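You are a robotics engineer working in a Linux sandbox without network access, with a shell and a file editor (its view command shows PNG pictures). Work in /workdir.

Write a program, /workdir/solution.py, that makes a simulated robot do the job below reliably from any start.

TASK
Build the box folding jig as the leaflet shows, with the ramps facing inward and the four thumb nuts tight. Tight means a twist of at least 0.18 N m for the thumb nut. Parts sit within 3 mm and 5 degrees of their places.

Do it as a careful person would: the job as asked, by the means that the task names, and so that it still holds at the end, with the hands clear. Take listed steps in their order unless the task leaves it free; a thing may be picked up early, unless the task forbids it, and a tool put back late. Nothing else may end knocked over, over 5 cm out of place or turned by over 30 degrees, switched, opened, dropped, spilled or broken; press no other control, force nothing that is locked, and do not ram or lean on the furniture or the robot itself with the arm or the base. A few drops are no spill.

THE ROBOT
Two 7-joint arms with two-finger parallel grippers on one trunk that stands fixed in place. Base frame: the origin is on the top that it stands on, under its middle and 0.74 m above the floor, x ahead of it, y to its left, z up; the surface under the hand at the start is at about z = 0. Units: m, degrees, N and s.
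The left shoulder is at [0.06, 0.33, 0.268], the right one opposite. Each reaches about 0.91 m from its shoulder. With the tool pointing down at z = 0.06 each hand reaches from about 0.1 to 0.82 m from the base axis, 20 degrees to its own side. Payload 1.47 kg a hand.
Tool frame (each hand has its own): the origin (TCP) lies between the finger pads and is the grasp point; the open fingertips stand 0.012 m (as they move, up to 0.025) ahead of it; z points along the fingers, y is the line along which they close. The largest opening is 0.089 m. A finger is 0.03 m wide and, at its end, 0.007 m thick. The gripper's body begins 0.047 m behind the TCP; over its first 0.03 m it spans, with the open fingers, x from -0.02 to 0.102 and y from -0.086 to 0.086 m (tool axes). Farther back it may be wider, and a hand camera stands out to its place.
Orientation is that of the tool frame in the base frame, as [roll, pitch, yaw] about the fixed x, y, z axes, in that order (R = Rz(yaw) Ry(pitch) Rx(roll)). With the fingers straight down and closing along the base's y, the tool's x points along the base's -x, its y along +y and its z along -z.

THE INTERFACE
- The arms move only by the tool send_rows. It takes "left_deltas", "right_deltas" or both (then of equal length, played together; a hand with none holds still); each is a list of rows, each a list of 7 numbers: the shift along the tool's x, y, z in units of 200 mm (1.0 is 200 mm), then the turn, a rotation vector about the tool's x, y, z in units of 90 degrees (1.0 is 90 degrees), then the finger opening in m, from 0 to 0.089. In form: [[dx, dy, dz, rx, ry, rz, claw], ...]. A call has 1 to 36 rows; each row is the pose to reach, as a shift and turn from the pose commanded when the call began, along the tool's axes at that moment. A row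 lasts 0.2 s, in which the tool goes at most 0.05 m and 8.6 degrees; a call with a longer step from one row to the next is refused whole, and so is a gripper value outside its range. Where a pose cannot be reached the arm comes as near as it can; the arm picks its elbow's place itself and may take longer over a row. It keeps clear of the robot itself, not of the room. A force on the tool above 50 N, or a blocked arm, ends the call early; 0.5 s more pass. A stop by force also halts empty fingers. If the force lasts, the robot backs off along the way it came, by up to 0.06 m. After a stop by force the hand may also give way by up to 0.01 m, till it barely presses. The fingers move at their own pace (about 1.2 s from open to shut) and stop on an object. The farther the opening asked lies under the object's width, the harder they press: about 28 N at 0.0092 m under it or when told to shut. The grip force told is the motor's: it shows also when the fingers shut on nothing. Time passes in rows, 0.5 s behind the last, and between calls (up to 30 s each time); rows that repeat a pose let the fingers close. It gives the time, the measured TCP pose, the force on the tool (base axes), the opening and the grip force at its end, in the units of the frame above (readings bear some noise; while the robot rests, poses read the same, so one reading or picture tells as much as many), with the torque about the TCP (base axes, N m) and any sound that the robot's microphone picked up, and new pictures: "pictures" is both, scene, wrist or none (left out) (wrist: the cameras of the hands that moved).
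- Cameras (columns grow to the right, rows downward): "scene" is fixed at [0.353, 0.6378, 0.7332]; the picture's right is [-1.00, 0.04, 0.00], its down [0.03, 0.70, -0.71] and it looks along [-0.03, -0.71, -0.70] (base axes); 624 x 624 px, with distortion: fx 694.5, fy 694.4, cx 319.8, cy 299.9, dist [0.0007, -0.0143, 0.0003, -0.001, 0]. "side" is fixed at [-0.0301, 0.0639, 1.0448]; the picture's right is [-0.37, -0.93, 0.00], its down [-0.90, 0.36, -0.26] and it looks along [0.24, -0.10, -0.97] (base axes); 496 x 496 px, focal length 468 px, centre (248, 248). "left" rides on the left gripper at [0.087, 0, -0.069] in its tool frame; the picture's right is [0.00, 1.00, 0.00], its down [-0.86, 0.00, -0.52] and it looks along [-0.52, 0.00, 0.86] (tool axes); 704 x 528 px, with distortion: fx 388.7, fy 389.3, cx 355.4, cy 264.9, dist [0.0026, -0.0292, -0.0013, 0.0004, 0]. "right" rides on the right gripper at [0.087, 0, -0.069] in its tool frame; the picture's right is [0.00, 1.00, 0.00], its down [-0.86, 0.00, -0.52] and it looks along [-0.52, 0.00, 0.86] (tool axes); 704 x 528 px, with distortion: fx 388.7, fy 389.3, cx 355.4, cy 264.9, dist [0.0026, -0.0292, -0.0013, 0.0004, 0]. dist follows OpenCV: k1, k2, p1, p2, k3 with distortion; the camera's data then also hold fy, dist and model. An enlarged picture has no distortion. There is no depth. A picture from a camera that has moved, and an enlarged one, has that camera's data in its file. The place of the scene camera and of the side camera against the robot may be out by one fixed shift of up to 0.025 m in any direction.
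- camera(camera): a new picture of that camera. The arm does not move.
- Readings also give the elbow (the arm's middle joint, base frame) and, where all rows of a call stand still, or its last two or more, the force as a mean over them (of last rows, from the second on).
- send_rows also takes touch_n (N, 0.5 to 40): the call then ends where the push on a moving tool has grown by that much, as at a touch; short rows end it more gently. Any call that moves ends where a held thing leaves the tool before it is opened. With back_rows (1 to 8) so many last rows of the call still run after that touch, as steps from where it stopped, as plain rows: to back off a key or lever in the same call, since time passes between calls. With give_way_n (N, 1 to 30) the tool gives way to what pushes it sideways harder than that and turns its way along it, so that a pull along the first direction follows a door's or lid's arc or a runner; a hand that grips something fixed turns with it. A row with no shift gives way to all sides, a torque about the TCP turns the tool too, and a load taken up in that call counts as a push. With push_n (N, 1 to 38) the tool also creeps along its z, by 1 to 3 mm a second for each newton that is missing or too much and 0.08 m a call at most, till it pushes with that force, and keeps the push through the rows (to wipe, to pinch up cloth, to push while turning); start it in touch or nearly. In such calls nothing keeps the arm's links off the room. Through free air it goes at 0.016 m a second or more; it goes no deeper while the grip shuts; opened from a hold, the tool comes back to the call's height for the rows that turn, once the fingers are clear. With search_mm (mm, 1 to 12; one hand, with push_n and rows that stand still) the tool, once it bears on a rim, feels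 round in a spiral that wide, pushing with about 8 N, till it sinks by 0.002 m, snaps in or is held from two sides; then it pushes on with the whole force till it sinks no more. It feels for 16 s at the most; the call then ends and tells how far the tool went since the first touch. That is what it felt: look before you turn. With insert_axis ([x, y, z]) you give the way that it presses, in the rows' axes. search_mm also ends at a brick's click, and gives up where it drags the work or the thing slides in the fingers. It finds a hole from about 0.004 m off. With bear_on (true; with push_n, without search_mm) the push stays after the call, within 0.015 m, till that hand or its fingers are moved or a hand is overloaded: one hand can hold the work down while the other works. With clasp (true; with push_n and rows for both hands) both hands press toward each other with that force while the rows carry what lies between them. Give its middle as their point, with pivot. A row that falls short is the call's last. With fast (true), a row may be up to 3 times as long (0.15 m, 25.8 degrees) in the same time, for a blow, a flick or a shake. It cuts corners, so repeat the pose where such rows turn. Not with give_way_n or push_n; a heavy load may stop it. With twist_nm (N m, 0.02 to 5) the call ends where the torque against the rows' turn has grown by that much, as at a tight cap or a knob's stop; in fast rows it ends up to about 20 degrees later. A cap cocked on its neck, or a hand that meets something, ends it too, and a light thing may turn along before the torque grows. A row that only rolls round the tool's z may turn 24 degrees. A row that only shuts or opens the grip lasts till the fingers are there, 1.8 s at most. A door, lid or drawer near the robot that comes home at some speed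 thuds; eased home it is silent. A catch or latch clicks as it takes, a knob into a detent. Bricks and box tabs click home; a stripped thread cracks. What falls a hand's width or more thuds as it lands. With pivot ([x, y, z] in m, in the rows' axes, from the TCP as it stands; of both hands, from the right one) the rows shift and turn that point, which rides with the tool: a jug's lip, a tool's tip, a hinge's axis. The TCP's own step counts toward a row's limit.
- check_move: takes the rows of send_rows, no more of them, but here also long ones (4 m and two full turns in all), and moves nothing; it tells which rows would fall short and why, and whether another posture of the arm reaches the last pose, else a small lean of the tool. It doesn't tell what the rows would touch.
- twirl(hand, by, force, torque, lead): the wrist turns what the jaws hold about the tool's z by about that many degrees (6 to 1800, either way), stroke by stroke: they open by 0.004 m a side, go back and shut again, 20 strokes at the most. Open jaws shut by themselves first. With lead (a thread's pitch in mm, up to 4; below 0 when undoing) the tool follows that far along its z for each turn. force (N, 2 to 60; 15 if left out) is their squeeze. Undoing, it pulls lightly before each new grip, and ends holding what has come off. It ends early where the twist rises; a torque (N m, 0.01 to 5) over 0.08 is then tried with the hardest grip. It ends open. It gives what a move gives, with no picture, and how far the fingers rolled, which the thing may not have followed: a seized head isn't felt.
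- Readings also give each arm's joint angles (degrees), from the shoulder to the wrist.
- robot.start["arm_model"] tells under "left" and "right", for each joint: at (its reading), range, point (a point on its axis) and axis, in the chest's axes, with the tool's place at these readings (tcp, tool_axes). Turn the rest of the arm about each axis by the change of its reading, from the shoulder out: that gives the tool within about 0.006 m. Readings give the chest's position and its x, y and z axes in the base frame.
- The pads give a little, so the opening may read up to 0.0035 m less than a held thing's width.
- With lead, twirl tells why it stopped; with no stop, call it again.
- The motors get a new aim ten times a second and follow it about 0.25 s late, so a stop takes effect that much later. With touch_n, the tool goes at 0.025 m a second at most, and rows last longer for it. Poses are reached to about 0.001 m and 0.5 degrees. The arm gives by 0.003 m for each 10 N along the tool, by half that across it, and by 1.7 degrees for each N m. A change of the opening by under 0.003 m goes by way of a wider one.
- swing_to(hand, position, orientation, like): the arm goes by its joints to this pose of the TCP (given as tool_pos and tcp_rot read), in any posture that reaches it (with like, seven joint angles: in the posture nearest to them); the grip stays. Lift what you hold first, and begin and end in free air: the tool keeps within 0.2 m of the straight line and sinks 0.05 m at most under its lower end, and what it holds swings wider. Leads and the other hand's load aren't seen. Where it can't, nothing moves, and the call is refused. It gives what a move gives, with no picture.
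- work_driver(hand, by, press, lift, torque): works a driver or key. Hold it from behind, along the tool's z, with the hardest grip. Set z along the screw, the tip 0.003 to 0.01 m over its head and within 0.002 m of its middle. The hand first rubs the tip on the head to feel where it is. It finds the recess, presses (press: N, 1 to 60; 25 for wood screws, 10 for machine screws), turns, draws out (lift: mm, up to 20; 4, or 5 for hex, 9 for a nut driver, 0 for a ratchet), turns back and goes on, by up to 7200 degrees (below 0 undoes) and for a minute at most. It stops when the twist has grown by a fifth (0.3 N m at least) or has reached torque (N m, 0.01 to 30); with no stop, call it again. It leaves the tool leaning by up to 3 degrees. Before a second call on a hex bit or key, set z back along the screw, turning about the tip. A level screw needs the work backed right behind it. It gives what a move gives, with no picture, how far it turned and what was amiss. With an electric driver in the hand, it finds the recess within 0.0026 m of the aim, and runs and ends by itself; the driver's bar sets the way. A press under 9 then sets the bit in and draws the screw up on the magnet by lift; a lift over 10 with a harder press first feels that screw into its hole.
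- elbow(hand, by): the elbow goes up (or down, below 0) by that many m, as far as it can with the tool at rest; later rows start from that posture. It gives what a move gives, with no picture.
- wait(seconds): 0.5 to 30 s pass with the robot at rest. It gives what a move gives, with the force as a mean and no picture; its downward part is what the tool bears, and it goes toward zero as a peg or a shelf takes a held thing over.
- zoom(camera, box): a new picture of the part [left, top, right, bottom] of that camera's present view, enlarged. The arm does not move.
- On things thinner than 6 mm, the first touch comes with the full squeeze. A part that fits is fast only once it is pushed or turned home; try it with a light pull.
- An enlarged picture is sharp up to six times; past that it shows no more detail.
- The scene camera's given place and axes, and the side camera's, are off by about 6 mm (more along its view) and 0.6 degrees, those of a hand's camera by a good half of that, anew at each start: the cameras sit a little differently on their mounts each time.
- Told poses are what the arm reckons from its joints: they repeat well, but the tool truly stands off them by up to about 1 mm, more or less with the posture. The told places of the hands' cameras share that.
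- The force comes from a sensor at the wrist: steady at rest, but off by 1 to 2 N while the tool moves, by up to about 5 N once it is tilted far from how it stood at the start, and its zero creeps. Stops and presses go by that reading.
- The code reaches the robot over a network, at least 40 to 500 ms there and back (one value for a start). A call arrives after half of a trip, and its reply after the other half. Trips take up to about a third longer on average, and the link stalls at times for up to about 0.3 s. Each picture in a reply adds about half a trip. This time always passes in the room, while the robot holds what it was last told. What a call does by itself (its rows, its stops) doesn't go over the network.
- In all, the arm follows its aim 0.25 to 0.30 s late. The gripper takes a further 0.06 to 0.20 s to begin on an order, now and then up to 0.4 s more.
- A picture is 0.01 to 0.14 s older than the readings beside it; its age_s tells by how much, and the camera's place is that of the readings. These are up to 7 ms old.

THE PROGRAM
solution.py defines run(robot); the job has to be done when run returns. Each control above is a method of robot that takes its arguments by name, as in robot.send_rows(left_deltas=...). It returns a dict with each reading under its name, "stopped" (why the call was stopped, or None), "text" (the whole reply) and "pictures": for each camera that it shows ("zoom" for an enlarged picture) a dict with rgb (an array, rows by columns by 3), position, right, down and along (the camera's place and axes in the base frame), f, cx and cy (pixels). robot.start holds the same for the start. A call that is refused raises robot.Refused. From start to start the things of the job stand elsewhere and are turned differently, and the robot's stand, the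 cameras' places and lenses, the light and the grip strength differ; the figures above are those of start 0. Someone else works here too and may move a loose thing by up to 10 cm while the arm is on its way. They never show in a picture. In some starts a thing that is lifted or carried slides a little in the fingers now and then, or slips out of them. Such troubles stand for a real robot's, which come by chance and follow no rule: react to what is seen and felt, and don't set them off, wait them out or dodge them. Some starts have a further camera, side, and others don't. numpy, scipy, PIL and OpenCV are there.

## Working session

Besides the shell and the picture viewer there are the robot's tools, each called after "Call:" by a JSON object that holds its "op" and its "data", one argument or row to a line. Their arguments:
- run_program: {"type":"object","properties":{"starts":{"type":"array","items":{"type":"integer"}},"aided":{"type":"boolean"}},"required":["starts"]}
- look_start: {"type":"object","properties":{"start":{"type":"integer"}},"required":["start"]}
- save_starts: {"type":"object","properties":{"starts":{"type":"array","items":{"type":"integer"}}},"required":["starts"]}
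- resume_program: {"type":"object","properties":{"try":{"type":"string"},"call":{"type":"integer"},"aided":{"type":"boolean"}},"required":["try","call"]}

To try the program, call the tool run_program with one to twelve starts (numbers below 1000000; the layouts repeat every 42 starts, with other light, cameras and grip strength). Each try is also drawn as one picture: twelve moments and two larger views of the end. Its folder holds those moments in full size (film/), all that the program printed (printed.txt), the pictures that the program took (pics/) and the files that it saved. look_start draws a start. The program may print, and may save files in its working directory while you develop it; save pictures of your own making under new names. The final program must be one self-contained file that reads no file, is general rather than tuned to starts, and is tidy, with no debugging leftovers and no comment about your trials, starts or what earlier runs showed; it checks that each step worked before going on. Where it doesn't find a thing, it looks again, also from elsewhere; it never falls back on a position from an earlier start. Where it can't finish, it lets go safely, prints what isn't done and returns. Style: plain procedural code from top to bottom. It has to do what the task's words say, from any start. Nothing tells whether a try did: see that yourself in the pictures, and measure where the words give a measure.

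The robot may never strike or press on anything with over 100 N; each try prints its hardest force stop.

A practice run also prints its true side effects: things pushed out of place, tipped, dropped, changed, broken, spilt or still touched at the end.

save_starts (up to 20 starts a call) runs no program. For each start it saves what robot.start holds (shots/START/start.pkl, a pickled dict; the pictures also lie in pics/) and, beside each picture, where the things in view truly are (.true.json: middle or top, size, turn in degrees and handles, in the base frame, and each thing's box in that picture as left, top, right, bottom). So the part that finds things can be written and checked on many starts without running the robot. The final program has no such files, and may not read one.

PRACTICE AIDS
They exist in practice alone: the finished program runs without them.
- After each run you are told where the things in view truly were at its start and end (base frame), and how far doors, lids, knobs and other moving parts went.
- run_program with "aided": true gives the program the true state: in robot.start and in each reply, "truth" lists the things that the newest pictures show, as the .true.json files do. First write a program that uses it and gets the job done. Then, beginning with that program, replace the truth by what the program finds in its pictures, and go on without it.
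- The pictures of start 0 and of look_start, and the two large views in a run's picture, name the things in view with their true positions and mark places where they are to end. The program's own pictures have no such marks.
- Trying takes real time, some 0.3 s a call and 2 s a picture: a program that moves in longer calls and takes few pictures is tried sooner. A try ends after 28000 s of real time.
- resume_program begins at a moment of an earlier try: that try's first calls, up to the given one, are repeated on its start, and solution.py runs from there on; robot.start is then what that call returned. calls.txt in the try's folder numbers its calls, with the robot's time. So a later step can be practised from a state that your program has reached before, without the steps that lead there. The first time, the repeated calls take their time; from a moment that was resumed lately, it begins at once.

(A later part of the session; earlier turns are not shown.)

```bash
cd /workdir && cat src/6_job.py
```

```text
# ---------------------------------------------------------------- looking around

SURVEY = (("left", (500, -30)), ("left", (220, -30)), ("left", (260, 380)), ("left", (500, 330)),
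          ("right", (500, -300)), ("right", (260, -280)), ("right", (480, -600)), ("right", (170, -580)))


def look_at(job, hands, point, distance, **angles):
    """A list with one view of a point of the table, or with none if no hand gets there."""
    hand = go_and_face(job, hands, (point[0], point[1], 0), distance, **angles)
    if hand and not held_by(job, hand):
        set_claw(job, hand, WIDE_OPEN)
    return [take_view(job, hand)] if hand else []


def look_from_two_sides(job, point, distance, turn=0):
    hands = [hand for hand in HANDS if held_by(job, hand)] or HANDS
    views = look_at(job, hands, point, distance, bearings=range(turn, turn + 360, 45))
    if views:
        facing = int(yaw_of(tool_pose(job, views[0].hand)))
        views += look_at(job, hands, point, distance, leans=(25, 12), bearings=range(facing + 90, facing + 271, 30))
    return views


def look_everywhere(job, lean):
    return [view for hand, point in SURVEY for view in look_at(job, [hand], point, 470, leans=(lean, lean + 12))]


def calibration_views(job, hand):
    """Views of the base with the wrist turned three ways."""
    poses = [frame((*job.base[:2, 3], 190), (0, 0, yaw)) @ POINT_DOWN for yaw in range(0, 360, 30)]
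    costs, postures = reach_options(job, hand, poses, poses, obstacles(job))
    views = []
    for wrist in np.array([120, 0, -120]) * (1 if posture_of(job, hand)[6] > 0 else -1):
        best = np.argmin(costs + np.abs(postures[:, 6] - wrist) / 10)
        if costs[best] < 20 and travel(job, hand, postures[best], poses[best]):
            views.append(take_view(job, hand))
        else:
            views += look_at(job, [hand], job.base[:2, 3], 350, leans=(20, 35), bearings=range(wrist, wrist + 120, 20))
    return views


def survey(job):
    """Finds the base, the leaflet, the walls, the boards and the parts, and how the cameras sit.
    Till the room has been seen, the hands keep high and away from the table's rim."""
    job.corner, job.leaflet = [680, 610, 0], [block((200, 900), (-1200, 1200), (0, 280))]
    for hand in HANDS:
        glide(job, hand, raised(job.aim[hand], max(0, 340 - job.aim[hand][2, 3])), 45)
    views = []
    for lean in (8, 22, -8):
        views += look_everywhere(job, lean)
        bases = views and sweep(job, views, "base", range(0, 180, 4))
        leaflets = views and sweep(job, views, "leaflet", range(-45, 46, 3))
        if bases and leaflets:
            break
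    if not bases:
        raise GiveUp("the jig's base was not found")
    job.base = bases[0]
    job.leaflet = [body for pose in leaflets for body in placed(SHAPES["leaflet"].solids, pose)]
    find_walls(job, views)
    views += calibration_views(job, "right") + calibration_views(job, "left")
    job.base, _ = fit(job, views, "base", job.base, LEVEL, reaches=(14, 12, 10, 8, 6, 4, 3, 2, 2, 2),
                      mount_slack=(3, 3, 5, 0.3, 0.3, 0.3))
    job.leaflet = [body for pose in leaflets
                   for body in placed(SHAPES["leaflet"].solids, fit(job, views, "leaflet", pose, LEVEL)[0])]
    job.boards = [body for pose in sweep(job, views, "board", range(0, 180, 3), 2)
                  for body in placed(SHAPES["board"].solids, pose)]
    for kind in ("short fence", "clamp", "long fence", "nut"):
        find_parts(job, views, kind)


def loose_parts(job, kinds):
    return [part for part in job.parts if part.kind in kinds and part.seat is None and not part.hand]


def count_of(job, kind):
    return sum(part.kind == kind for part in job.parts)


def search(job, kind, rounds):
    """Looks for a missing part: where one was last seen, on the jig, then all over the table."""
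    known, job.just_lost = count_of(job, kind), False
    for turn, lean in ((0, 8), (20, 22), (10, -8))[:rounds]:
        for point, distance in ((job.last_seen, 380), (job.base[:3, 3], 440), (None, None)):
            views = look_from_two_sides(job, point, distance, turn) if distance else look_everywhere(job, lean)
            find_parts(job, views, kind)
            if count_of(job, kind) > known:
                return True
    return False


def follow_base(job, views):
    """Corrects the base's pose by these views; False if they do not show it there."""
    screens = [body for part in job.parts for body in placed(SHAPES[part.kind].solids, pose_of(job, part))]
    guess = frame((*job.base[:2, 3], 0), (0, 0, yaw_of(job.base)))
    pose, support = fit(job, views, "base", guess, (2, 2, 0.4, 0.02, 0.02, 0.5), screens + TRUNK, (7, 5, 4, 3, 2, 2))
    if support > 0.4:
        job.base = pose
    return support > 0.4


def find_base_again(job):
    views = look_from_two_sides(job, job.base[:3, 3], 440)
    if views and not follow_base(job, views):
        job.base = (sweep(job, views, "base", yaw_of(job.base) + np.arange(-88, 89, 4)) + [job.base])[0]


def look_again(job, hand, part):
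    """Checks from close by that a loose part lies where it was seen, and refines its pose."""
    view, before = take_view(job, hand), part.pose
    guesses = [before] + lying_poses(job, part.kind, middle_of(part.kind, before))
    pose, quality = locate(job, [view], part, guesses, 20)
    if quality < 0.42:
        forget(job, part)
        find_parts(job, [view], part.kind)
        return False
    if np.linalg.norm(middle_of(part.kind, pose) - middle_of(part.kind, before)) > 4:
        part.views = []
    part.views = [view] + part.views[:2]
    if len(part.views) > 1:
        pose, _ = locate(job, part.views, part, [pose, before], 2)
    part.pose = levelled(job, part.kind, pose)
    return True


def turned_round(kind, poses):
    """A fence looks much the same with its ramp on the other side, and a nut upside down."""
    turn = frame((0, 0, 14), (0, 180, 0)) if kind == "nut" else spin(180)
    return poses + [pose @ turn for pose in poses if kind != "clamp"]


def check_hold(job, part):
    """Measures how a part sits in the fingers and returns the view, or None if it is gone."""
    hand, tool = part.hand, tool_pose(job, part.hand)
    if has_slipped(job, hand):
        forget(job, part)
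        withdraw(job, hand, distance=max(0, 150 - tool[2, 3]))
        set_claw(job, hand, part.width)
        return None
    view, pads = take_view(job, hand), tool @ frame((0, 0, 15))
    guesses = [pads @ frame((0, 0, slide), (0, tip, 0)) @ inverse(pads) @ tool @ part.pose
               for tip in sorted(range(-45, 46, 5), key=abs) for slide in (0, -4, 4, 9)]
    pose, part.quality = locate(job, [view], part, turned_round(part.kind, guesses), 12, (3, 0.7, 3, 1, 5, 1.5), tool)
    if part.quality > 0.3:
        part.pose = inverse(tool) @ pose
    return view


def check_seat(job, part, views):
    """Whether a part sits in its place; if it does not, it counts as loose again."""
    seat = job.base @ part.pose
    guesses = [raised(seat, height) for height in (0, -8, -4, 4, 8, 12)]
    guesses = guesses if part.kind == "nut" else turned_round(part.kind, guesses)
    pose, part.quality = locate(job, views, part, guesses, 2, (1, 1, 2, 1.5, 1.5, 2))
    if part.quality > 0.3 and sits_in(job, part.kind, pose, part.seat):
        part.tight = part.tight and pose[2, 3] < seat[2, 3] + THREAD_LENGTH / 2
        return True
    part.pose, part.seat, part.tight, part.views = pose, None, False, views
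    if part.quality < 0.45:
        forget(job, part)
    return False


def inspect(job, kinds):
    """Looks at the jig from two sides and tells whether the parts of these kinds sit in their places."""
    views = look_from_two_sides(job, job.base[:3, 3], 340)
    if not follow_base(job, views):
        find_base_again(job)
    return all([check_seat(job, part, views) for part in job.parts
                if views and part.kind in kinds and part.seat is not None])


# ---------------------------------------------------------------- handling parts

HOVER = {"long fence": 24, "short fence": 24, "clamp": 42, "nut": 18}


def go_to(job, way):
    """Brings a hand to the start of a way, with empty fingers open as wide as the way needs."""
    hand = way.hand
    if not held_by(job, hand):
        set_claw(job, hand, way.opening)
    shift, turn = apart(tool_pose(job, hand), way.entry)
    if shift < 30 and turn < 20 and np.abs(posture_of(job, hand) - way.posture).max() < 35:
        return glide(job, hand, way.entry)
    return travel(job, hand, way.posture, way.entry)


def withdraw(job, hand, direction=(0, 0, 1), distance=LIFT):
    return glide(job, hand, frame(np.multiply(direction, distance)) @ job.aim[hand], 20)


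def take_hold(job, part, way):
    """Goes in by touch from the start of a way, closes the fingers and tells whether they hold the part."""
    set_claw(job, way.hand, way.opening)
    glide(job, way.hand, way.tool, 5, touch_n=6)
    if apart(tool_pose(job, way.hand), way.tool)[0] < 3:
        set_claw(job, way.hand, 0)
        if abs(opening_of(job, way.hand) - way.grip.width) < 6:
            return True
        set_claw(job, way.hand, way.opening)
    job.missed.append(way.tool)
    return False


def pick_up(job, part, way, targets):
    for _ in range(3):
        if not go_to(job, way) or not look_again(job, way.hand, part):
            return
        looked, way = way, best_pick(job, part, targets)
        if way is None:
            return
        if way.hand == looked.hand and apart(way.entry, looked.entry)[0] < 20:
            break
    if not go_to(job, way):
        return
    if take_hold(job, part, way):
        part.hand, part.pose, part.width = way.hand, inverse(way.grip.pose), way.grip.width
    withdraw(job, way.hand, way.up)
    if not part.hand:
        look_again(job, way.hand, part)


def release(job, part, direction=(0, 0, 1)):
    hand = part.hand
    part.pose, part.hand, part.views = pose_of(job, part), None, []
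    set_claw(job, hand, max(part.width, opening_of(job, hand)) + 7)
    withdraw(job, hand, direction)


def sink_onto(job, hand, goal):
    """Lowers a held part by touch; if it stops early, it feels around for the hole."""
    lag = (job.aim[hand] - tool_pose(job, hand))[:2, 3]
    glide(job, hand, frame((*0.7 * lag, -1.5)) @ goal, 3, touch_n=4)
    if tool_pose(job, hand)[2, 3] - goal[2, 3] > 3 and not has_slipped(job, hand):
        send(job, hand, np.zeros((2, 6)), push_n=8, search_mm=3, insert_axis=(-job.aim[hand][2, :3]).tolist())


def fit_in_place(job, part, way, seat):
    """Carries a part over its pins or its stud, lines it up by sight, lowers it and lets go."""
    hand, place = way.hand, inverse(job.base) @ way.pose
    if not go_to(job, way):
        return
    for _ in range(3):
        for height in (HOVER[part.kind], None):
            view = check_hold(job, part)
            if view is None:
                return
            if not follow_base(job, [view]) and height:
                find_base_again(job)
                return
            goal = job.base @ place @ inverse(part.pose)
            if np.greater(apart(goal, way.tool), (6, 8)).any():
                glide(job, hand, way.entry)
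                return
            if height:
                glide(job, hand, raised(goal, height), 12)
        sink_onto(job, hand, goal)
        if not check_hold(job, part):
            return
        offset = middle_of(part.kind, pose_of(job, part)) - middle_of(part.kind, job.base @ place)
        if offset[2] < 3.5 and np.linalg.norm(offset[:2]) < 7:
            release(job, part)
            part.pose, part.seat = place, seat
            views = [take_view(job, hand)]
            follow_base(job, views)
            check_seat(job, part, views)
            return
        withdraw(job, hand, distance=way.entry[2, 3] - job.aim[hand][2, 3])
    job.missed.append(way.tool)
    put_aside(job, part)


def put_aside(job, part, rolls=(0, 180, 90, -90)):
    """Lays a held part down at a free place, where either hand can take it afresh."""
    for roll, overhang in product(rolls, (0, 5)):
        places = [raised(place, overhang) for place in free_places(job, part, roll)]
        for way in ways(job, part.hand, part, places, [present_grip(part)], (10,))[:3]:
            if go_to(job, way) or has_slipped(job, way.hand):
                if check_hold(job, part):
                    goal = raised(way.pose @ inverse(part.pose), -2 - overhang)
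                    if np.less(apart(goal, way.tool), (20, 15)).all():
                        glide(job, way.hand, goal, 4, touch_n=5)
                        release(job, part, way.up)
                return True
    return False


def meetings(job, part):
    """Pairs of ways, the best first, by which both hands can hold a part in the air."""
    giver, taker, solids = part.hand, OTHER[part.hand], obstacles(job, part)
    held, pairs = present_grip(part), []
    for extra, grip in second_grips(part.kind, held)[:3]:
        level = Rotation.align_vectors([(0, 0, -1)], [held.pose[:3, 2] + grip.pose[:3, 2]])[0].as_rotvec(degrees=True)
        poses = np.array([frame((x, y, z), (0, 0, yaw)) @ frame(turn=level) @ frame(-SHAPES[part.kind].middle)
                          for x, y, z, yaw in product((280, 370), (-60, 60), (170, 260), range(0, 360, 30))])
        gives, takes = poses @ held.pose, poses @ grip.pose
        entries = takes @ frame((0, 0, -LIFT))
        give_costs, give_postures = reach_options(job, giver, gives, gives @ frame((0, 0, -LIFT)), solids, None)
        take_costs, take_postures = reach_options(job, taker, entries, takes, solids, None)
        first, radii = arm_balls(job.arms[giver], give_postures)
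        second, _ = arm_balls(job.arms[taker], solve_arm(job.arms[taker], takes, take_postures)[0])
        room = np.minimum(ball_gap(first[:, :HAND], radii[:HAND], second, radii),
                          ball_gap(second[:, :HAND], radii[:HAND], first, radii))
        for k, cost in enumerate(extra + give_costs + take_costs + np.clip(120 - room, 0, None) / 15):
            if cost < 30 and room[k] > 40:
                pairs.append((cost, SimpleNamespace(hand=giver, entry=gives[k], posture=give_postures[k]),
                              SimpleNamespace(hand=taker, entry=entries[k], posture=take_postures[k], grip=grip,
                                              opening=grip.width + 20)))
    return sorted(pairs, key=lambda pair: pair[0])


def hand_over(job, part):
    """Passes a part that lay on its side or its top to the other hand, which takes it upright."""
    for _, give, take in meetings(job, part)[:3]:
        met = go_to(job, give) and travel(job, take.hand, take.posture, take.entry, clear_other=False)
        if not met and not has_slipped(job, give.hand):
            continue
        if not check_hold(job, part):
            return True
        take.tool = min((pose @ take.grip.pose for pose in turned_round(part.kind, [pose_of(job, part)])),
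                        key=lambda tool: apart(tool, take.entry)[1])
        entry = take.tool @ frame((0, 0, -LIFT))
        if np.less(apart(entry, take.entry), (25, 15)).all() and glide(job, take.hand, entry):
            if take_hold(job, part, take):
                pose = inverse(tool_pose(job, take.hand)) @ pose_of(job, part)
                release(job, part, -give.entry[:3, 2])
                part.hand, part.pose, part.width = take.hand, pose, take.grip.width
                park(job, give.hand)
                return True
            glide(job, take.hand, entry)
        park(job, take.hand)
        break
    return False


def deliver(job, part, kind):
    """Takes a held part to a seat, or one step nearer to that."""
    if not check_hold(job, part):
        return
    targets = seat_poses(job, kind) if part.kind == kind and part.quality > 0.3 else []
    options = ways(job, part.hand, part, targets, [present_grip(part)], (7,))
    if options:
        fit_in_place(job, part, options[0], free_seats(job, kind)[options[0].index])
    elif not (put_aside(job, part, (0,)) or hand_over(job, part) or put_aside(job, part)):
        raise GiveUp(f"a {part.kind} could not be set down")


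def fetch(job, kind):
    """Picks up a part of a kind, or else a part that lies in the way of one."""
    parts, targets, plans = loose_parts(job, [kind]), seat_poses(job, kind), []
    if not parts or (job.just_lost and count_of(job, kind) < PARTS[kind]):
        if not search(job, kind, 1 if parts else 3) and not parts:
            raise GiveUp(f"a {kind} was not found")
        return
    for part in sorted(parts, key=lambda part: part.misses - part.quality - 2 * (part.pose[2, 3] > 25)):
        way = best_pick(job, part, targets)
        if way:
            plans.append((way.cost + 10 * part.misses, part, way, targets))
            if way.cost < 15:
                break
    if not plans:
        for other in loose_parts(job, set(PARTS) - {kind}):
            distance = min(apart(other.pose, part.pose)[0] for part in parts)
            way = best_pick(job, other, []) if distance < 150 else None
            if way:
                plans.append((distance, other, way, []))
    if not plans:
        job.blocked += 1
        if job.blocked > 2:
            raise GiveUp(f"no hand can get hold of a {kind}")
        for part in parts:
            forget(job, part)
        return
    _, part, way, targets = min(plans, key=lambda plan: plan[0])
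    pick_up(job, part, way, targets)
    part.misses += not part.hand


def turning_ways(job, nut):
    """The ways, cheapest first, to stand over a nut, each with the longest stroke that keeps the hand clear.
    A wrist that is far round turns half a turn back by itself, so it needs room on all sides."""
    solids, yaws, found = obstacles(job, nut), np.arange(0, 360, 15), []
    tools = job.base @ raised(SEATS["nut"][nut.seat], 22) @ np.array([spin(yaw) @ POINT_DOWN for yaw in yaws])
    for hand in HANDS:
        costs, postures = reach_options(job, hand, raised(tools, LIFT), tools, solids)
        for k in np.flatnonzero(costs < 60):
            low = solve_arm(job.arms[hand], tools[k:k + 1], postures[k:k + 1])[0]
            gaps = arm_gaps(job, hand, low + np.outer(yaws - 180, np.eye(7)[6]), solids, PARK_POSTURE)
            stroke = int(np.abs(yaws - 180)[gaps.min(0) < 4].min(initial=735) - 15)
            if stroke >= (30 if abs(postures[k, 6]) < 90 else 180):
                cost = costs[k] + 300 / stroke + abs(postures[k, 6]) / 60 + apart(tool_pose(job, hand), tools[k])[0] / 100
                found.append(SimpleNamespace(hand=hand, tool=tools[k], entry=raised(tools[k], LIFT),
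                                             posture=postures[k], opening=42, stroke=stroke, cost=cost))
    return sorted(found, key=lambda way: way.cost)


def square_up(job, seat, view):
    """Turns a clamp back about its stud if the view shows it askew, and tells whether it had to."""
    clamp = next(part for part in job.parts if part.kind == "clamp" and part.seat == seat)
    square = pose_of(job, clamp)
    guesses = [square @ spin(angle) for angle in sorted(range(-18, 19, 3), key=abs)]
    pose, quality = locate(job, [view], clamp, guesses, 0, (0.7, 0.7, 0.4, 0.2, 0.2, 6))
    askew = difference(square, pose)[5]
    if abs(askew) < 2.3 or quality < 0.4 or clamp.squarings >= 3:
        return False
    clamp.squarings += 1
    options = [way for hand in HANDS for way in ways(job, hand, clamp, [square @ spin(askew)], GRIPS["clamp"], (10,))]
    for way in sorted(options, key=lambda way: way.cost)[:1]:
        if go_to(job, way):
            if take_hold(job, clamp, way):
                glide(job, way.hand, square @ way.grip.pose)
                set_claw(job, way.hand, way.opening)
            withdraw(job, way.hand)
    return True


def tighten(job, nut):
    """Sees that the clamp under a nut lies square, then runs the nut down its stud till the twist is reached."""
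    options = turning_ways(job, nut)
    if not options or job.tightenings >= 12:
        raise GiveUp("a thumb nut could not be tightened")
    way = options[0]
    hand, place = way.hand, inverse(job.base) @ way.tool
    if not go_to(job, way):
        return
    view = take_view(job, hand)
    if not follow_base(job, [view]):
        find_base_again(job)
        return
    if square_up(job, nut.seat, view):
        return
    job.tightenings += 1
    for _ in range(2880 // way.stroke + 1):
        centred = min((job.base @ place @ spin(yaw) for yaw in (0, 180)), key=lambda tool: apart(tool, job.aim[hand])[1])
        if nut.tight or not glide(job, hand, centred, 5, touch_n=8):
            break
        reply = call(job, "twirl", hand=hand, by=way.stroke, lead=THREAD_PITCH, torque=NUT_TORQUE)
        job.aim[hand] = tool_pose(job, hand)
        nut.tight = "torque asked for" in (reply["stopped"] or "")
    withdraw(job, hand)
    nut.pose = raised(SEATS["nut"][nut.seat], -THREAD_LENGTH * nut.tight)
    views = [take_view(job, hand)]
    follow_base(job, views)
    check_seat(job, nut, views)


# ---------------------------------------------------------------- the job

def complete(job, kind):
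    """Does one step of the leaflet: whatever comes next, till a look shows all parts of a kind in place."""
    job.refused, job.missed, job.blocked = [], [], 0
    for _ in range(20 + 15 * PARTS[kind]):
        held = [part for part in job.parts if part.hand]
        slack = [part for part in job.parts if part.kind == kind == "nut" and part.seat is not None and not part.tight]
        if held:
            deliver(job, held[0], kind)
        elif slack:
            tighten(job, slack[0])
        elif free_seats(job, kind):
            fetch(job, kind)
        elif inspect(job, [kind]):
            return
    raise GiveUp("too many attempts were needed")


def leave(job):
    """Sets down whatever is still held and takes both hands away from the work."""
    for hand in HANDS:
        part = held_by(job, hand)
        if part and not put_aside(job, part):
            park(job, hand)
            glide(job, hand, raised(job.aim[hand], 25 - job.aim[hand][2, 3]), 10, touch_n=4)
            release(job, part)
        park(job, hand)


def begin(robot):
    job = SimpleNamespace(robot=robot, reading=robot.start, calls=0, base=None, parts=[], corner=None, leaflet=[],
                          boards=[], refused=[], missed=[], blocked=0, tightenings=0, last_seen=(320, 0),
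                          just_lost=False)
    job.arms = {hand: read_arm(robot.start, hand) for hand in HANDS}
    job.aim = {hand: tool_pose(job, hand) for hand in HANDS}
    job.claw = {hand: WIDE_OPEN for hand in HANDS}
    job.mounts = {hand: np.eye(4) for hand in HANDS}
    job.casts = {hand: [] for hand in HANDS}
    return job


def run(robot):
    job = begin(robot)
    try:
        survey(job)
        for kind in PARTS:
            complete(job, kind)
        if not inspect(job, PARTS):
            raise GiveUp("the last look showed a part out of place")
        print("The jig is built and its four thumb nuts are tight.")
    except (GiveUp, robot.Refused) as reason:
        missing = [f"{len(free_seats(job, kind))} x {kind}" for kind in PARTS if free_seats(job, kind)]
        print(f"Not finished: {reason}. Not in place: {', '.join(missing) or 'nothing'}. "
              f"Tight thumb nuts: {sum(part.tight for part in job.parts)} of 4.")
    leave(job)
```

```bash
cd /workdir && cat src/3_seeing.py src/4_finding.py; cat dev/guard.py mk.sh dev/ev.sh dev/ed.py
```

```text
# ---------------------------------------------------------------- pictures

def finger_solids(opening, margin=0.0):
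    points = finger_points(opening).reshape(2, -1, 3)
    return [solid(np.vstack([finger + margin * np.array(step) for step in product((-1, 1), repeat=3)]))
            for finger in points]


def camera_of(job, view):
    return view.told @ job.mounts[view.hand]


def project(job, view, points):
    """Pixels and depths of points in a view."""
    local = apply(inverse(camera_of(job, view)), points)
    return local[..., :2] / np.maximum(local[..., 2:], 5) * view.focal + view.centre, local[..., 2]


def sight_lines(job, view, pixels):
    """Rays through pixels, scaled to a depth of 1."""
    flat = (np.asarray(pixels, float) - view.centre) / view.focal
    return np.concatenate([flat, np.ones_like(flat[..., :1])], axis=-1) @ camera_of(job, view)[:3, :3].T


def sample(image, pixels):
    """Values of an image at a table of pixels; zero outside it."""
    return cv2.remap(image, np.clip(pixels, -9, 9999).astype(np.float32), None, cv2.INTER_LINEAR)


def paint(job, view, solids):
    """Mask of the pixels that the solids cover."""
    mask = np.zeros(view.rgb.shape[:2], np.uint8)
    for corners, _ in solids:
        pixels, depths = project(job, view, corners)
        if depths.min() < 10 < depths.max():
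            pixels, depths = project(job, view, np.linspace(corners[:, None], corners[None], 30))
        if depths.max() > 10:
            hull = cv2.convexHull((16 * pixels[depths > 10]).round().astype(np.int32))
            cv2.fillConvexPoly(mask, hull, 1, shift=4)
    return mask


def grown(mask, pixels):
    kernel = cv2.getStructuringElement(cv2.MORPH_ELLIPSE, (2 * abs(pixels) + 1,) * 2)
    return (cv2.dilate if pixels > 0 else cv2.erode)(mask.astype(np.uint8), kernel)


def take_view(job, hand):
    """A picture of a hand's camera without its distortion, and what the robot hides in it."""
    picture = call(job, "camera", camera=hand)["pictures"][hand]
    focal = np.array([picture["f"], picture.get("fy", picture["f"])])
    centre = np.array([picture["cx"], picture["cy"]]) - 0.5
    lens = np.array([(focal[0], 0, centre[0]), (0, focal[1], centre[1]), (0, 0, 1)])
    layers = np.dstack([picture["rgb"], np.ones(picture["rgb"].shape[:2])]).astype(np.float32)
    layers = cv2.undistort(layers, lens, np.array(picture.get("dist", np.zeros(5)), float))
    told = frame(1000 * np.array(picture["position"]))
    told[:3, :3] = Rotation.from_matrix(np.c_[picture["right"], picture["down"], picture["along"]]).as_matrix()
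    view = SimpleNamespace(hand=hand, rgb=layers[..., :3].copy(), focal=focal, centre=centre, told=told,
                           clear=(layers[..., 3] > 0.99).astype(np.uint8), load=held_by(job, hand))
    fingers = finger_solids(opening_of(job, hand), 0.3 if view.load else 1.5)
    view.fingers = placed(fingers, tool_pose(job, hand))
    for arm, count in ((hand, WRIST - 1), (OTHER[hand], None)):
        centres, radii = arm_balls(job.arms[arm], posture_of(job, arm))
        for pixel, depth, radius in zip(*project(job, view, centres[0, :count]), radii):
            if depth > 2 * radius and not view.load:
                cv2.circle(view.clear, pixel.astype(int).tolist(), int(focal[0] * radius / depth), 0, -1)
    levels = np.log(cv2.GaussianBlur(view.rgb, (0, 0), 0.8) + 8)
    view.tones = np.dstack([levels[..., :2] - levels[..., 1:], levels.mean(2)])
    tones = view.tones[::6, ::6].reshape(-1, 3)
    greys = tones[(np.abs(tones - (0.06, 0.1, 4.85)) < (0.11, 0.17, 0.65)).all(1)]
    if len(job.casts[hand]) < 6 and len(greys) > 50:
        job.casts[hand].append(np.median(greys[greys[:, 2] >= np.median(greys[:, 2])], axis=0))
    return view


# Outlines of the colours in the plane of log(red / green) and log(green / blue), with the table at 0.
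HUES = {"base": ((0.08, -0.05), (0.27, 0), (0.5, 0.42), (0.36, 0.42), (0.09, 0.1)),
        "long fence": ((0.075, 0.14), (0.15, 0.16), (0.4, 0.45), (0.38, 0.7), (0.2, 1.15), (0.075, 1.15)),
        "short fence": ((0.22, -0.1), (2, -0.1), (2, 0.8), (0.7, 0.8)),
        "clamp": ((0.08, -0.16), (-0.22, -0.07), (-0.34, 0.1), (-2, 0.1), (-2, -2), (0.08, -2)),
        "nut": ((-0.04, 0.56), (0.08, 0.42), (0.2, 0.45), (0.55, 0.85), (0.55, 3), (-0.04, 3)),
        "board": ((-0.085, -0.07), (-0.085, 0.25), (-0.17, 0.75), (-0.34, 0.75), (-0.3, -0.07)),
        "ground": ((-0.3, -0.1), (0.27, -0.1), (0.5, 0.42), (0.1, 0.5), (0, 0.8), (-0.34, 0.8)),
        "wall": ((-0.05, 0.7), (-0.05, 3), (-0.5, 3), (-0.5, 0.7))}


def colour_map(job, view, colour, screens=()):
    """Near 1 where the view shows that colour, near -1 where it shows another, 0 where it cannot tell."""
    tones = view.tones - np.median(job.casts[view.hand] or [(0.06, 0.1, 5.2)], axis=0).astype(np.float32)
    known = view.clear & (1 - paint(job, view, view.fingers + list(screens)))
    if colour == "leaflet":
        paper = cv2.morphologyEx(tones[..., 2], cv2.MORPH_CLOSE, np.ones((121, 121), np.uint8))
        return np.clip((paper - tones[..., 2] - 0.25) * 8, -1, 1) * known
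    chart = np.zeros((400, 400), np.float32)
    cv2.fillPoly(chart, [(100 * np.array(HUES[colour]) + 120).round().astype(np.int32)], 1)
    share = sample(cv2.GaussianBlur(chart, (0, 0), 2), np.clip(100 * tones[..., :2] + 120, 5, 300))
    if colour == "nut":
        glare = view.rgb[..., 1] > 0.9 * np.percentile(view.rgb[::3, ::3, 1], 99.9)
        share[glare] = np.where(tones[glare, 1] > 0.17, 1, 0.5)
    return (2 * share - 1) * (known & (view.rgb[..., 2] < 240)) * np.clip(3 * (tones[..., 2] + 2.1), 0, 1)


def hidden(eye, points, solids):
    """Which points lie behind or inside the solids, seen from the eye."""
    rays, covered = points - eye, np.zeros(len(points), bool)
    for _, planes in solids:
        height, slope = planes[:, :3] @ eye + planes[:, 3] + 0.15, rays @ planes[:, :3].T
        crossing = -height / np.where(np.abs(slope) < 1e-9, 1e-9, slope)
        covered |= np.where(slope < 0, crossing, 0).max(1, initial=0) < np.where(slope < 0, 1, crossing).min(1, initial=1)
    return covered


def visible_edges(job, view, kind, pose, screens):
    """Points and directions of a shape's edges that a view shows, in the shape's own frame."""
    model, eye = SHAPES[kind], camera_of(job, view)[:3, 3]
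    own_eye, edges = apply(inverse(pose), eye), [model.edges]
    for x, y, radius, foot, top in model.posts:
        bearing = np.arctan2(own_eye[1] - y, own_eye[0] - x)
        opening = np.arccos(min(1, radius / np.hypot(own_eye[0] - x, own_eye[1] - y)))
        for angle in (bearing - opening, bearing + opening):
            rim = (x + radius * np.cos(angle), y + radius * np.sin(angle))
            edges.append(edge((*rim, foot), (*rim, top), step=1))
    edges = np.vstack(edges)
    edges = edges[np.abs((unit(edges[:, :3] - own_eye) * edges[:, 3:]).sum(1)) < 0.97]
    points = apply(pose, edges[:, :3])
    pixels, depths = project(job, view, points)
    around = pixels[:, None] + 4 * np.array(CORNERS)
    shown = (depths > 30) & sample(view.clear, around).all(1)
    return edges[shown][~hidden(eye, points[shown], placed(model.solids, pose) + view.fingers + screens)]


def measure_edges(job, view, edges, pose, reach):
    """For each edge point: pixels to the nearest clear edge in the picture, its strength, and the
    direction in space in which a shift moves the point across the edge (in pixels for each mm)."""
    camera, points = camera_of(job, view), apply(pose, edges[:, :3])
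    pixels, depths = project(job, view, points)
    along = unit(project(job, view, points + edges[:, 3:] @ pose[:3, :3].T)[0] - pixels)
    across = along[:, ::-1] * [1, -1]
    offsets = np.arange(-reach - 1.25, reach + 1.3, 0.5)
    line = pixels[:, None] + offsets[:, None] * across[:, None]
    profile = sum(sample(view.rgb, line + side * along[:, None]) for side in (-1.2, 0, 1.2)) / 3
    change = profile[:, 3:] - profile[:, :-3]
    slope = np.linalg.norm(2 * change - change.mean(2, keepdims=True), axis=2)
    slope /= profile.mean((1, 2))[:, None] + 60
    before, here, after = slope[:, :-2], slope[:, 1:-1], slope[:, 2:]
    places = offsets[1:-4] + 0.75 + 0.25 * (after - before) / np.maximum(2 * here - before - after, 1e-6)
    strength = np.where((here > before) & (here >= after), here ** 2 / (here ** 2 + 0.1 ** 2), 0)
    best = np.arange(len(edges)), (strength / (1 + (places / reach) ** 2)).argmax(1)
    normals = np.c_[across * view.focal, -(across * (pixels - view.centre)).sum(1)] / depths[:, None]
    return np.clip(places[best], -reach, reach), strength[best], normals @ camera[:3, :3].T


def levers_about(pose, points, normals):
    """How edge points move across their edges with a shift and turn in the axes of a pose."""
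    normals = normals @ pose[:3, :3]
    return np.c_[normals, np.radians(np.cross(apply(inverse(pose), points), normals))]


def fit(job, views, kind, guess, slack, screens=(), reaches=(5, 4, 3, 2, 2), axes=np.eye(4), mount_slack=1e-6):
    """Moves a shape, within the slack along the axes, till its edges lie on those in the views.
    Returns the pose and the share of its edges that were found. Can fit the cameras' mounts too."""
    model, pose, support = SHAPES[kind], guess, 0.0
    middle = frame(model.middle)
    middle[:3, :3] = guess[:3, :3].T @ axes[:3, :3]
    stiffness = 1 / np.r_[slack, np.resize(mount_slack, 12)] ** 2
    for reach in reaches:
        pull = np.r_[difference(pose @ middle, guess @ middle), np.zeros(12)] * stiffness
        matrix, found = np.diag(stiffness), [np.zeros(5)]
        for view in views:
            edges = visible_edges(job, view, kind, pose, list(screens))
            if len(edges):
                misses, strength, normals = measure_edges(job, view, edges, pose, reach)
                points, levers = apply(pose, edges[:, :3]), np.zeros((len(edges), 3, 6))
                levers[:, 0] = levers_about(pose @ middle, points, normals)
                levers[:, 1 + HANDS.index(view.hand)] = -levers_about(camera_of(job, view), points, normals)
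                levers = levers.reshape(-1, 18)
                scatter = 0.3 * reach + model.roughness * np.linalg.norm(normals, axis=1)
                agreement = strength / (1 + (misses / (1.5 * scatter)) ** 2) ** 2
                weighted = levers.T * agreement * strength / (3 * scatter ** 2)
                matrix, pull = matrix + weighted @ levers, pull + weighted @ misses
                found.append(agreement)
        steps = [frame(*step) for step in np.linalg.solve(matrix, pull).reshape(3, 2, 3)]
        pose, support = pose @ middle @ steps[0] @ inverse(middle), np.concatenate(found).mean()
        for hand, step in zip(HANDS, steps[1:]):
            job.mounts[hand] = job.mounts[hand] @ step
    return pose, support


# ---------------------------------------------------------------- finding things

CELL = 6.0
TABLE = np.dstack(np.meshgrid(np.arange(-90, 930, CELL), np.arange(-1050, 900, CELL), indexing="ij"))
LEVEL = (20, 20, 0.05, 0.01, 0.01, 5)
LOOSE = (4, 4, 4, 9, 9, 9)


def table_map(job, views, maps, height):
    """What the views' colour maps say about each cell of a level plane."""
    seen = np.array([sample(image, project(job, view, np.dstack([TABLE, np.full(TABLE.shape[:2], height)]))[0])
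                     for view, image in zip(views, maps)])
    return seen.sum(0) / (np.abs(seen).sum(0) + 0.2)


def marks_of(kind):
    """Points of a large thing, and whether its own colour is expected there."""
    if kind == "leaflet":
        points = np.array(list(product(range(15, 305, 14), range(-203, 204, 14), [0])), float)
        drawings = np.array(DRAWINGS)
        inked = (np.linalg.norm((points[:, None, :2] - drawings[:, :2]) / drawings[:, 2:], axis=2) < 1).any(1)
        return apply(SHEET, points), inked
    size = SHAPES[kind].solids[0][0].max(0)
    points = np.array(list(product(*[np.arange(-half - 10, half + 11, 20) for half in size[:2]], size[2:])))
    on_paper = (np.abs(points[:, :2]) < (81, 61)).all(1) & (kind == "base")
    return points, (np.abs(points) <= size).all(1) & ~on_paper


def sweep(job, views, kind, yaws, count=1):
    """Poses of the base, the boards or the leaflet, tried at every place and turn on the table."""
    points, coloured = marks_of(kind)
    weights = np.where(coloured, 0.5 / coloured.sum(), -0.5 / (~coloured).sum()).astype(np.float32)
    maps = [colour_map(job, view, kind) for view in views]
    layers = {height: np.pad(table_map(job, views, maps, height), 50) for height in set(points[:, 2])}
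    rows, columns = TABLE.shape[:2]
    scores = np.zeros((len(yaws), rows, columns), np.float32)
    for score, yaw in zip(scores, yaws):
        cells = (apply(spin(yaw), points)[:, :2] / CELL).round().astype(int) + 50
        for (row, column), height, weight in zip(cells, points[:, 2], weights):
            score += weight * layers[height][row:row + rows, column:column + columns]
    poses = []
    for _ in range(count):
        turn, row, column = np.unravel_index(scores.argmax(), scores.shape)
        if scores.max() > 0.33:
            guess = frame((*TABLE[row, column], 0), (0, 0, yaws[turn]))
            poses.append(fit(job, views, kind, guess, LEVEL, reaches=(9, 7, 5, 4, 3, 2))[0])
            scores[:, np.linalg.norm(TABLE - TABLE[row, column], axis=2) < 170] = 0
    return poses


def find_walls(job, views):
    """The walls ahead and to the left begin where their green meets the table."""
    green = table_map(job, views, [colour_map(job, view, "wall") for view in views], 0)
    for axis, stretch in ((0, np.abs(TABLE[..., 1]) < 600), (1, np.abs(TABLE[..., 0] - 350) < 300)):
        beyond = np.cumsum(((green + 0.3 * np.abs(green)) * stretch).sum(1 - axis)[::-1])
        if beyond.max() > 60:
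            job.corner[axis] = TABLE[-1, -1, axis] - CELL * beyond.argmax() - 8


def resting(kind, roll):
    """A part rolled about its x, lying on the plane z = 0 with its middle over the origin."""
    pose = frame(turn=(roll, 0, 0))
    return frame(-np.r_[middle_of(kind, pose)[:2], apply(pose, SHAPES[kind].corners)[:, 2].min()]) @ pose


def middle_of(kind, pose):
    return apply(pose, SHAPES[kind].middle)


def slabs(job):
    return job.boards + placed(SHAPES["base"].solids[:1], raised(job.base, 1.3))


def ground_at(job, points):
    """Height of the table, a board or the base under points."""
    heights = [corners[:, 2].max() * ((np.asarray(points)[..., :2] @ planes[:, :2].T + planes[:, 2:] @ (4, 1)).max(-1) < 0)
               for corners, planes in slabs(job)]
    return np.max(heights, axis=0)


def lying_poses(job, kind, point):
    """The ways in which a part may lie flat at a point."""
    rolls = {"clamp": (0, -90), "nut": (0, 90, 180)}.get(kind, (0, 90, -90, 180))
    place = frame((point[0], point[1], ground_at(job, point)))
    return [place @ spin(yaw) @ resting(kind, roll) for roll in rolls
            for yaw in range(0, 1 if kind == "nut" and roll != 90 else 360, 10)]
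< truncated lines 277-281 >
...  points, poses = apply(pose, SHAPES[kind].edges[:, :3]), []
    for corners, planes in slabs(job):
        sides, top = planes[np.abs(planes[:, 2]) < 0.5], corners[:, 2].max()
        outside = points @ sides[:, :3].T + sides[:, 3]
        if outside.max(1).min() < 2 and outside.max() > top:
            *outward, offset = sides[outside.max(0).argmax()]
            rim = frame(np.multiply(outward, -offset) + (0, 0, top))
            level = raised(pose, top - points[:, 2].min())
            poses.append(level)
            for back in (0, 3, 6) if kind == "nut" else (2,):
                angle = np.degrees(np.arcsin(top / max(outside.max() - back, 1.35 * top)))
                tip = frame(turn=angle * np.cross((0, 0, 1), outward))
                poses.append(rim @ tip @ inverse(rim) @ frame(np.multiply(outward, -back)) @ level)
    return poses


def levelled(job, kind, pose):
    """A part that seems to lie almost flat on even ground does lie flat."""
    axis = np.abs(pose[2, :3]).argmax()
    lean = np.degrees(np.cross(pose[:3, axis] * np.sign(pose[2, axis]), (0, 0, 1)))
    middle = middle_of(kind, pose)
    flat = frame(middle, lean) @ frame(-middle) @ pose
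    points = apply(flat, SHAPES[kind].edges[:, :3])
    sunk = ground_at(job, points).max() - points[:, 2].min()
    sway = np.abs(points - apply(pose, SHAPES[kind].edges[:, :3])).max()
    return raised(flat, sunk) if abs(sunk) < 4 and sway < 2 else pose


def on_level(job, view, pixel, height):
    eye, ray = camera_of(job, view)[:3, 3], sight_lines(job, view, pixel)
    return eye + ray * (height - eye[2]) / min(ray[2], -0.05)


def slide_to_colour(job, view, image, kind, pose, leeway):
    """Shifts a part sideways, by up to the leeway, to where it covers most of its colour."""
    shadow = paint(job, view, placed(SHAPES[kind].solids, pose))
    if not shadow.any():
        return -np.inf, pose
    middle = middle_of(kind, pose)
    pixel, depth = project(job, view, middle)
    reach = int(leeway * view.focal[0] / max(depth, 80))
    left, top, width, height = cv2.boundingRect(shadow)
    shadow = np.pad(shadow[top:top + height, left:left + width], 3)
    window = cv2.warpAffine(image, np.array([(1.0, 0, reach + 3 - left), (0, 1, reach + 3 - top)]),
                            (width + 2 * reach + 6, height + 2 * reach + 6), flags=cv2.INTER_NEAREST)
    scores = cv2.matchTemplate(window, (1.3 * shadow - 0.3 * grown(shadow, 3)).astype(np.float32), cv2.TM_CCORR)
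    _, score, _, spot = cv2.minMaxLoc(scores)
    shift = on_level(job, view, pixel + spot - reach, middle[2]) - on_level(job, view, pixel, middle[2])
    return score, frame(shift) @ pose


def colour_shares(job, views, maps, kind, pose):
    """Means of the colour maps inside a part's outline and just around it."""
    inside, around = [], []
    for view, image in zip(views, maps):
        shadow = paint(job, view, placed(SHAPES[kind].solids, pose))
        inside.append(image[grown(shadow, -1) > 0])
        around.append(image[grown(shadow, 6) > grown(shadow, 2)])
    return [values.sum() / (np.abs(values).sum() + 40) for values in map(np.concatenate, (inside, around))]


def in_sight(job, view, point):
    pixel, depth = project(job, view, point)
    return (depth > 40 and sample(view.clear, pixel[None, None]).all()
            and not hidden(camera_of(job, view)[:3, 3], point[None], view.fingers + job.leaflet + TRUNK)[0])


def screens_for(job, views, point, without=None):
    """The known things that may stand between the views and what lies near a point."""
    lines = np.array([np.linspace(camera_of(job, view)[:3, 3], point, 20) for view in views]).reshape(1, -1, 3)
    return [body for body in obstacles(job, without)
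            if body[0][:, 2].max() > BOARD_TOP + 1 and gap_to([body], lines, 80)[0] < 0]


def lookalikes(job, part):
    """The things that show a part's colour without being that part."""
    return job.leaflet + [body for other in job.parts if other.kind == part.kind and other is not part
                          for body in placed(SHAPES[other.kind].solids, pose_of(job, other))]


def locate(job, views, part, guesses, leeway, slack=LOOSE, axes=np.eye(4)):
    """The pose near one of the guesses that fits the views best, and from 0 to 1 how well."""
    kind = part.kind
    screens = screens_for(job, views, middle_of(kind, guesses[0]), part)
    maps = [colour_map(job, view, kind, [] if part.hand else lookalikes(job, part)) for view in views]
    slid = sorted((slide_to_colour(job, views[0], maps[0], kind, guess, leeway) for guess in guesses),
                  key=lambda result: -result[0])
    starts, results, spacing = [], [], 4 if part.hand else 22
    for score, start in slid:
        if len(starts) < 7 and score >= 0.6 * slid[0][0] and all(apart(start, other)[1] > spacing for other in starts):
            starts.append(start)
    if not part.hand and part.seat is None:
        starts += [slide_to_colour(job, views[0], maps[0], kind, tipped, 8)[1]
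                   for start in starts[:5] for tipped in tipped_poses(job, kind, start)]
    for start in guesses[:1] + starts:
        pose, support = fit(job, views, kind, start, slack, screens, (12, 9, 7) * bool(part.hand) + (5, 4, 3, 2, 2), axes)
        inside, around = colour_shares(job, views, maps, kind, pose)
        surprise = 0.02 * bool(results) + 0.05 * (kind != "nut" and tilt_of(pose) > 150)
        faint_boss = 0.06 * (kind == "nut" and (inverse(pose) @ camera_of(job, views[0]))[2, 3] < 0)
        results.append((pose, 0.6 * support + 0.3 * inside - 0.1 * around - surprise + faint_boss))
    return max(results, key=lambda result: result[1])


def coloured_spots(job, view, kind):
    """Places where a view shows a patch of a part's colour, of about its size, that nothing known explains."""
    known = [body for part in job.parts for body in placed(SHAPES[part.kind].solids, pose_of(job, part))]
    unexplained = (colour_map(job, view, kind) > 0.2) & (grown(paint(job, view, known + job.leaflet), 3) == 0)
    _, _, stats, centres = cv2.connectedComponentsWithStats(grown(grown(unexplained, -2), 2))
    spots, size = [], np.ptp(SHAPES[kind].corners, axis=0)
    for pixels, centre in zip(stats[1:, 4], centres[1:]):
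        spot = on_level(job, view, centre, size[2] / 2 + 5)
        spot = on_level(job, view, centre, size[2] / 2 + ground_at(job, spot))
        share = pixels * (project(job, view, spot)[1] / view.focal[0]) ** 2 / (size[0] * size[1])
        if 0.25 < share < 5 and (TABLE[0, 0] < spot[:2]).all() and (spot[:2] < TABLE[-1, -1]).all():
            spots.append((min(share, 1) - np.linalg.norm(centre - view.centre) / 600, spot, view))
    return spots


def free_seats(job, kind):
    taken = [part.seat for part in job.parts if part.kind == kind]
    return [seat for seat in range(PARTS[kind]) if seat not in taken]


def seat_poses(job, kind):
    return [job.base @ SEATS[kind][seat] for seat in free_seats(job, kind)]


def sits_in(job, kind, pose, seat):
    """Whether a pose is that of a seat; a nut may have any turn and be anywhere on its thread."""
    step = difference(job.base @ SEATS[kind][seat], pose)
    if kind == "nut":
        return np.linalg.norm(step[:2]) < 9 and -THREAD_LENGTH - 9 < step[2] < 4.5 and tilt_of(pose) < 15
    return np.linalg.norm(step[:3]) < 3 and np.linalg.norm(step[3:]) < 4.5


def forget(job, part):
    job.last_seen, job.just_lost = middle_of(part.kind, pose_of(job, part)), True
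    job.parts = [other for other in job.parts if other is not part]


def overlap(job, first, second):
    """Whether two parts claim the same space."""
    points = apply(pose_of(job, first), (SHAPES[first.kind].edges[:, :3] + SHAPES[first.kind].middle) / 2)
    return gap_to(placed(SHAPES[second.kind].solids, pose_of(job, second)), points[None])[0] < -2


def find_parts(job, views, kind):
    """Adds the parts of a kind that the views show and that are not known yet."""
    tried = []
    for _ in range(3 * PARTS[kind] + 4):
        spots = [entry for view in views for entry in coloured_spots(job, view, kind)
                 if sum(np.linalg.norm(entry[1] - spot) < 25 and 1 + (seen is view) for spot, seen in tried) < 2]
        if not spots:
            break
        _, spot, view = max(spots, key=lambda entry: entry[0])
        tried.append((spot, view))
        part = SimpleNamespace(kind=kind, hand=None, seat=None, tight=False, misses=0, squarings=0)
        part.views = [view] + [other for other in views if other is not view and in_sight(job, other, spot)][:3]
        seats = [seat for seat in seat_poses(job, kind) if np.linalg.norm(middle_of(kind, seat) - spot) < 60]
        pose, part.quality = locate(job, part.views, part, seats + lying_poses(job, kind, spot), 35)
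        part.seat = next((seat for seat in free_seats(job, kind) if sits_in(job, kind, pose, seat)), None)
        part.pose = levelled(job, kind, pose) if part.seat is None else SEATS[kind][part.seat]
        ground = [colour_map(job, seen, "ground", screens_for(job, [seen], spot)) for seen in part.views]
        rivals = [other for other in job.parts if overlap(job, part, other)]
        plausible = ground_at(job, spot) > DECK or colour_shares(job, part.views, ground, kind, pose)[1] > 0.5
        if (part.quality > 0.42 and plausible
                and all(other.seat is None and other.quality < part.quality for other in rivals)):
            job.parts = [other for other in job.parts if all(other is not rival for rival in rivals)] + [part]


# ---- dev only
import time as _time, pickle as _pickle, traceback as _tb
np.set_printoptions(precision=1,suppress=True,linewidth=200)
_T0=_time.time(); _LIMIT=LIMIT_S; _LOG=open('log.txt','w')
def _log(*a): print(*a,file=_LOG,flush=True)
def _lite(job):
    d={k:v for k,v in vars(job).items() if k!='robot'}
    d['reading']={x:y for x,y in job.reading.items() if x not in('pictures','truth')}
    d['parts']=[SimpleNamespace(**{**vars(p),'views':[]}) for p in job.parts]; return d
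_begin=begin
def begin(robot):
    global _T0
    _T0=_time.time(); return _begin(robot)
_call=call
def call(job,name,**a):
    if _time.time()-_T0>_LIMIT: _log('DEV TIME BUDGET'); raise SystemExit('dev time budget')
    t=_time.time()
    try: r=_call(job,name,**a)
    except job.robot.Refused as e:
        _log('#%d REFUSED'%job.calls,name,np.array(a.get('position',0))*1000,np.round(a.get('like',0)),str(e)[:200]); raise
    hand=a.get('hand') or ('left' if 'left_deltas' in a else 'right')
    if name in('camera','zoom'):
        c=dict(list(r['pictures'].values())[0]); c['rgb']=cv2.imencode('.jpg',c['rgb'],[1,96,cv2.IMWRITE_JPEG_SAMPLING_FACTOR,cv2.IMWRITE_JPEG_SAMPLING_FACTOR_444])[1]
        _pickle.dump(dict(pic=c,args=a,truth=r.get('truth'),job=_lite(job)),open('v%04d.pkl'%job.calls,'wb'))
        _log('#%d %s %s [%.1f/%d]'%(job.calls,name,a['camera'],_time.time()-t,_time.time()-_T0))
    elif hand+'_tool_pos' in r:
        extra=[l[:170] for l in r['text'].split('\n') if not l.startswith(('time','left_','right_','chest','left j','right j','head'))]
        off=' off %d'%np.abs(np.array(a['like'])-r[hand+'_joint angles']).max() if 'like' in a else ''
        _log('#%d %s %s t=%s'%(job.calls,name[:5],hand[0],r['time']),np.round(np.array(r[hand+'_tool_pos'])*1000,1).tolist(),r[hand+'_tcp_rot'],'F',r[hand+'_ft_force'],'Tz',r[hand+'_ft_torque'][2],'w %.1f'%(1000*r[hand+'_width']),('q %s%s'%(np.round(r[hand+'_joint angles']).astype(int).tolist(),off) if off else ''),'!%s'%extra if extra else '','[%d]'%(_time.time()-_T0))
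    return r
def _ps(job,p):
    P=pose_of(job,p); return '%s%s y%.0f t%.0f%s%s'%(p.kind[:2],middle_of(p.kind,P),yaw_of(P),tilt_of(P),' in '+p.hand[0] if p.hand else '',' seat%d'%p.seat if p.seat is not None else '')
def _wrap(name,pre=None,post=None):
    f=globals()[name]
    def g(job,*a,**k):
        if pre: _log('>',name,pre(job,*a,**k))
        r=f(job,*a,**k)
        if post:
            s=post(r,job,*a,**k)
            if s: _log('  <',name,s)
        return r
    globals()[name]=g
_wrap('survey',None,lambda r,job:'base %s %.1f '%(job.base[:3,3],yaw_of(job.base))+str([difference(np.eye(4),m) for m in job.mounts.values()])+'; '.join(_ps(job,p)+' q%.2f'%p.quality for p in job.parts))
_wrap('pick_up',lambda job,p,w,t:_ps(job,p)+' %s cost %.1f grip %.1f'%(w.hand,w.cost,w.grip.cost),lambda r,job,p,*a:'' if p.hand else 'FAILED')
_wrap('locate',None,lambda r,job,v,p,g,*a,**k:'%s %s q%.2f %s'%(p.kind[:2],'held' if p.hand else 'loose' if p.seat is None else 'seat',r[1],difference(g[0],r[0])) if len(v)<3 and not p.hand else '')
_wrap('fit',None,lambda r,job,v,kind,g,*a,**k:'base s%.2f %s'%(r[1],difference(g,r[0])[[0,1,2,5]]) if kind=='base' else '')
_wrap('check_seat',None,lambda r,job,p,v:'' if r else 'NOT SEATED')
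_ch=check_hold
def check_hold(job,p):
    b=p.pose; r=_ch(job,p); _log('  < hold',('q%.2f %s %.1f'%(p.quality,middle_of(p.kind,p.pose)-middle_of(p.kind,b),apart(b,p.pose)[1])+(' SLID' if np.linalg.norm(middle_of(p.kind,p.pose)-middle_of(p.kind,b))>3 or apart(b,p.pose)[1]>4 else '')) if r else 'SLIPPED'); return r
_wrap('look_again',None,lambda r,job,h,p:_ps(job,p) if r else 'GONE')
_wrap('sink_onto',None,lambda r,job,h,g:'%s %s'%('ok' if (tool_pose(job,h)-g)[2,3]<2.5 else 'STUCK',(tool_pose(job,h)-g)[:3,3]))
for _n in('put_aside','hand_over','tighten','fit_in_place'): _wrap(_n,lambda job,p,*a:_ps(job,p))
for _n in('search','find_base_again'): _wrap(_n,lambda job,*a:'SEARCH %s'%(a,))
_wrap('square_up',None,lambda r,*a:'SQUARED' if r else '')
_wrap('inspect',lambda job,k:str(list(k)))
_wrap('travel',None,lambda r,job,h,g,*a,**k:'' if r else 'NOTRAVEL %s %s'%(h,g.round()))
_run=run
def run(robot):
    try: _run(robot); _log('END',int(_time.time()-_T0))
    except Exception: _log('CRASH',_tb.format_exc()); print('CRASH')
#!/bin/bash
# mk.sh limit extra...
L=$1; shift
cat src/*.py > solution.py; sed "s/LIMIT_S/$L/" dev/guard.py >> solution.py; for f in "$@"; do cat $f >> solution.py; done
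python3 -m py_compile solution.py; grep -nE "^ *while " solution.py
#!/bin/bash
for r in "$@"; do echo "== ${r#runs/} $(grep -oE "SLIPPED|SLID|GONE|STUCK|NOT SEATED|NOTRAVEL|SEARCH|FAILED|CRASH|REFUSED|BUDGET|SQUARED|first touch|> put_aside|> hand_over" $r/log.txt | sort | uniq -c | awk '{printf "%s%s:%s ",$2,$3,$1}') $(grep END $r/log.txt)"; done
import glob
def sub(old,new,count=1):
    hits=[(f,open(f).read()) for f in sorted(glob.glob('/workdir/src/*.py'))]; hits=[(f,s) for f,s in hits if old in s]
    n=sum(s.count(old) for f,s in hits)
    assert n==count,(n,old)
    for f,s in hits: open(f,'w').write(s.replace(old,new))
def fn(name,new):
    for f in sorted(glob.glob('/workdir/src/*.py')):
        s=open(f).read(); a=s.find('\ndef %s('%name)
        if a>=0:
            b=s.find('\n\n\n',a+1); b=len(s)-1 if b<0 else b
            new=new.strip('\n')
            open(f,'w').write(s[:a+1]+new+s[b:] if new else s[:a-2]+s[b:]); return
    raise KeyError(name)
```

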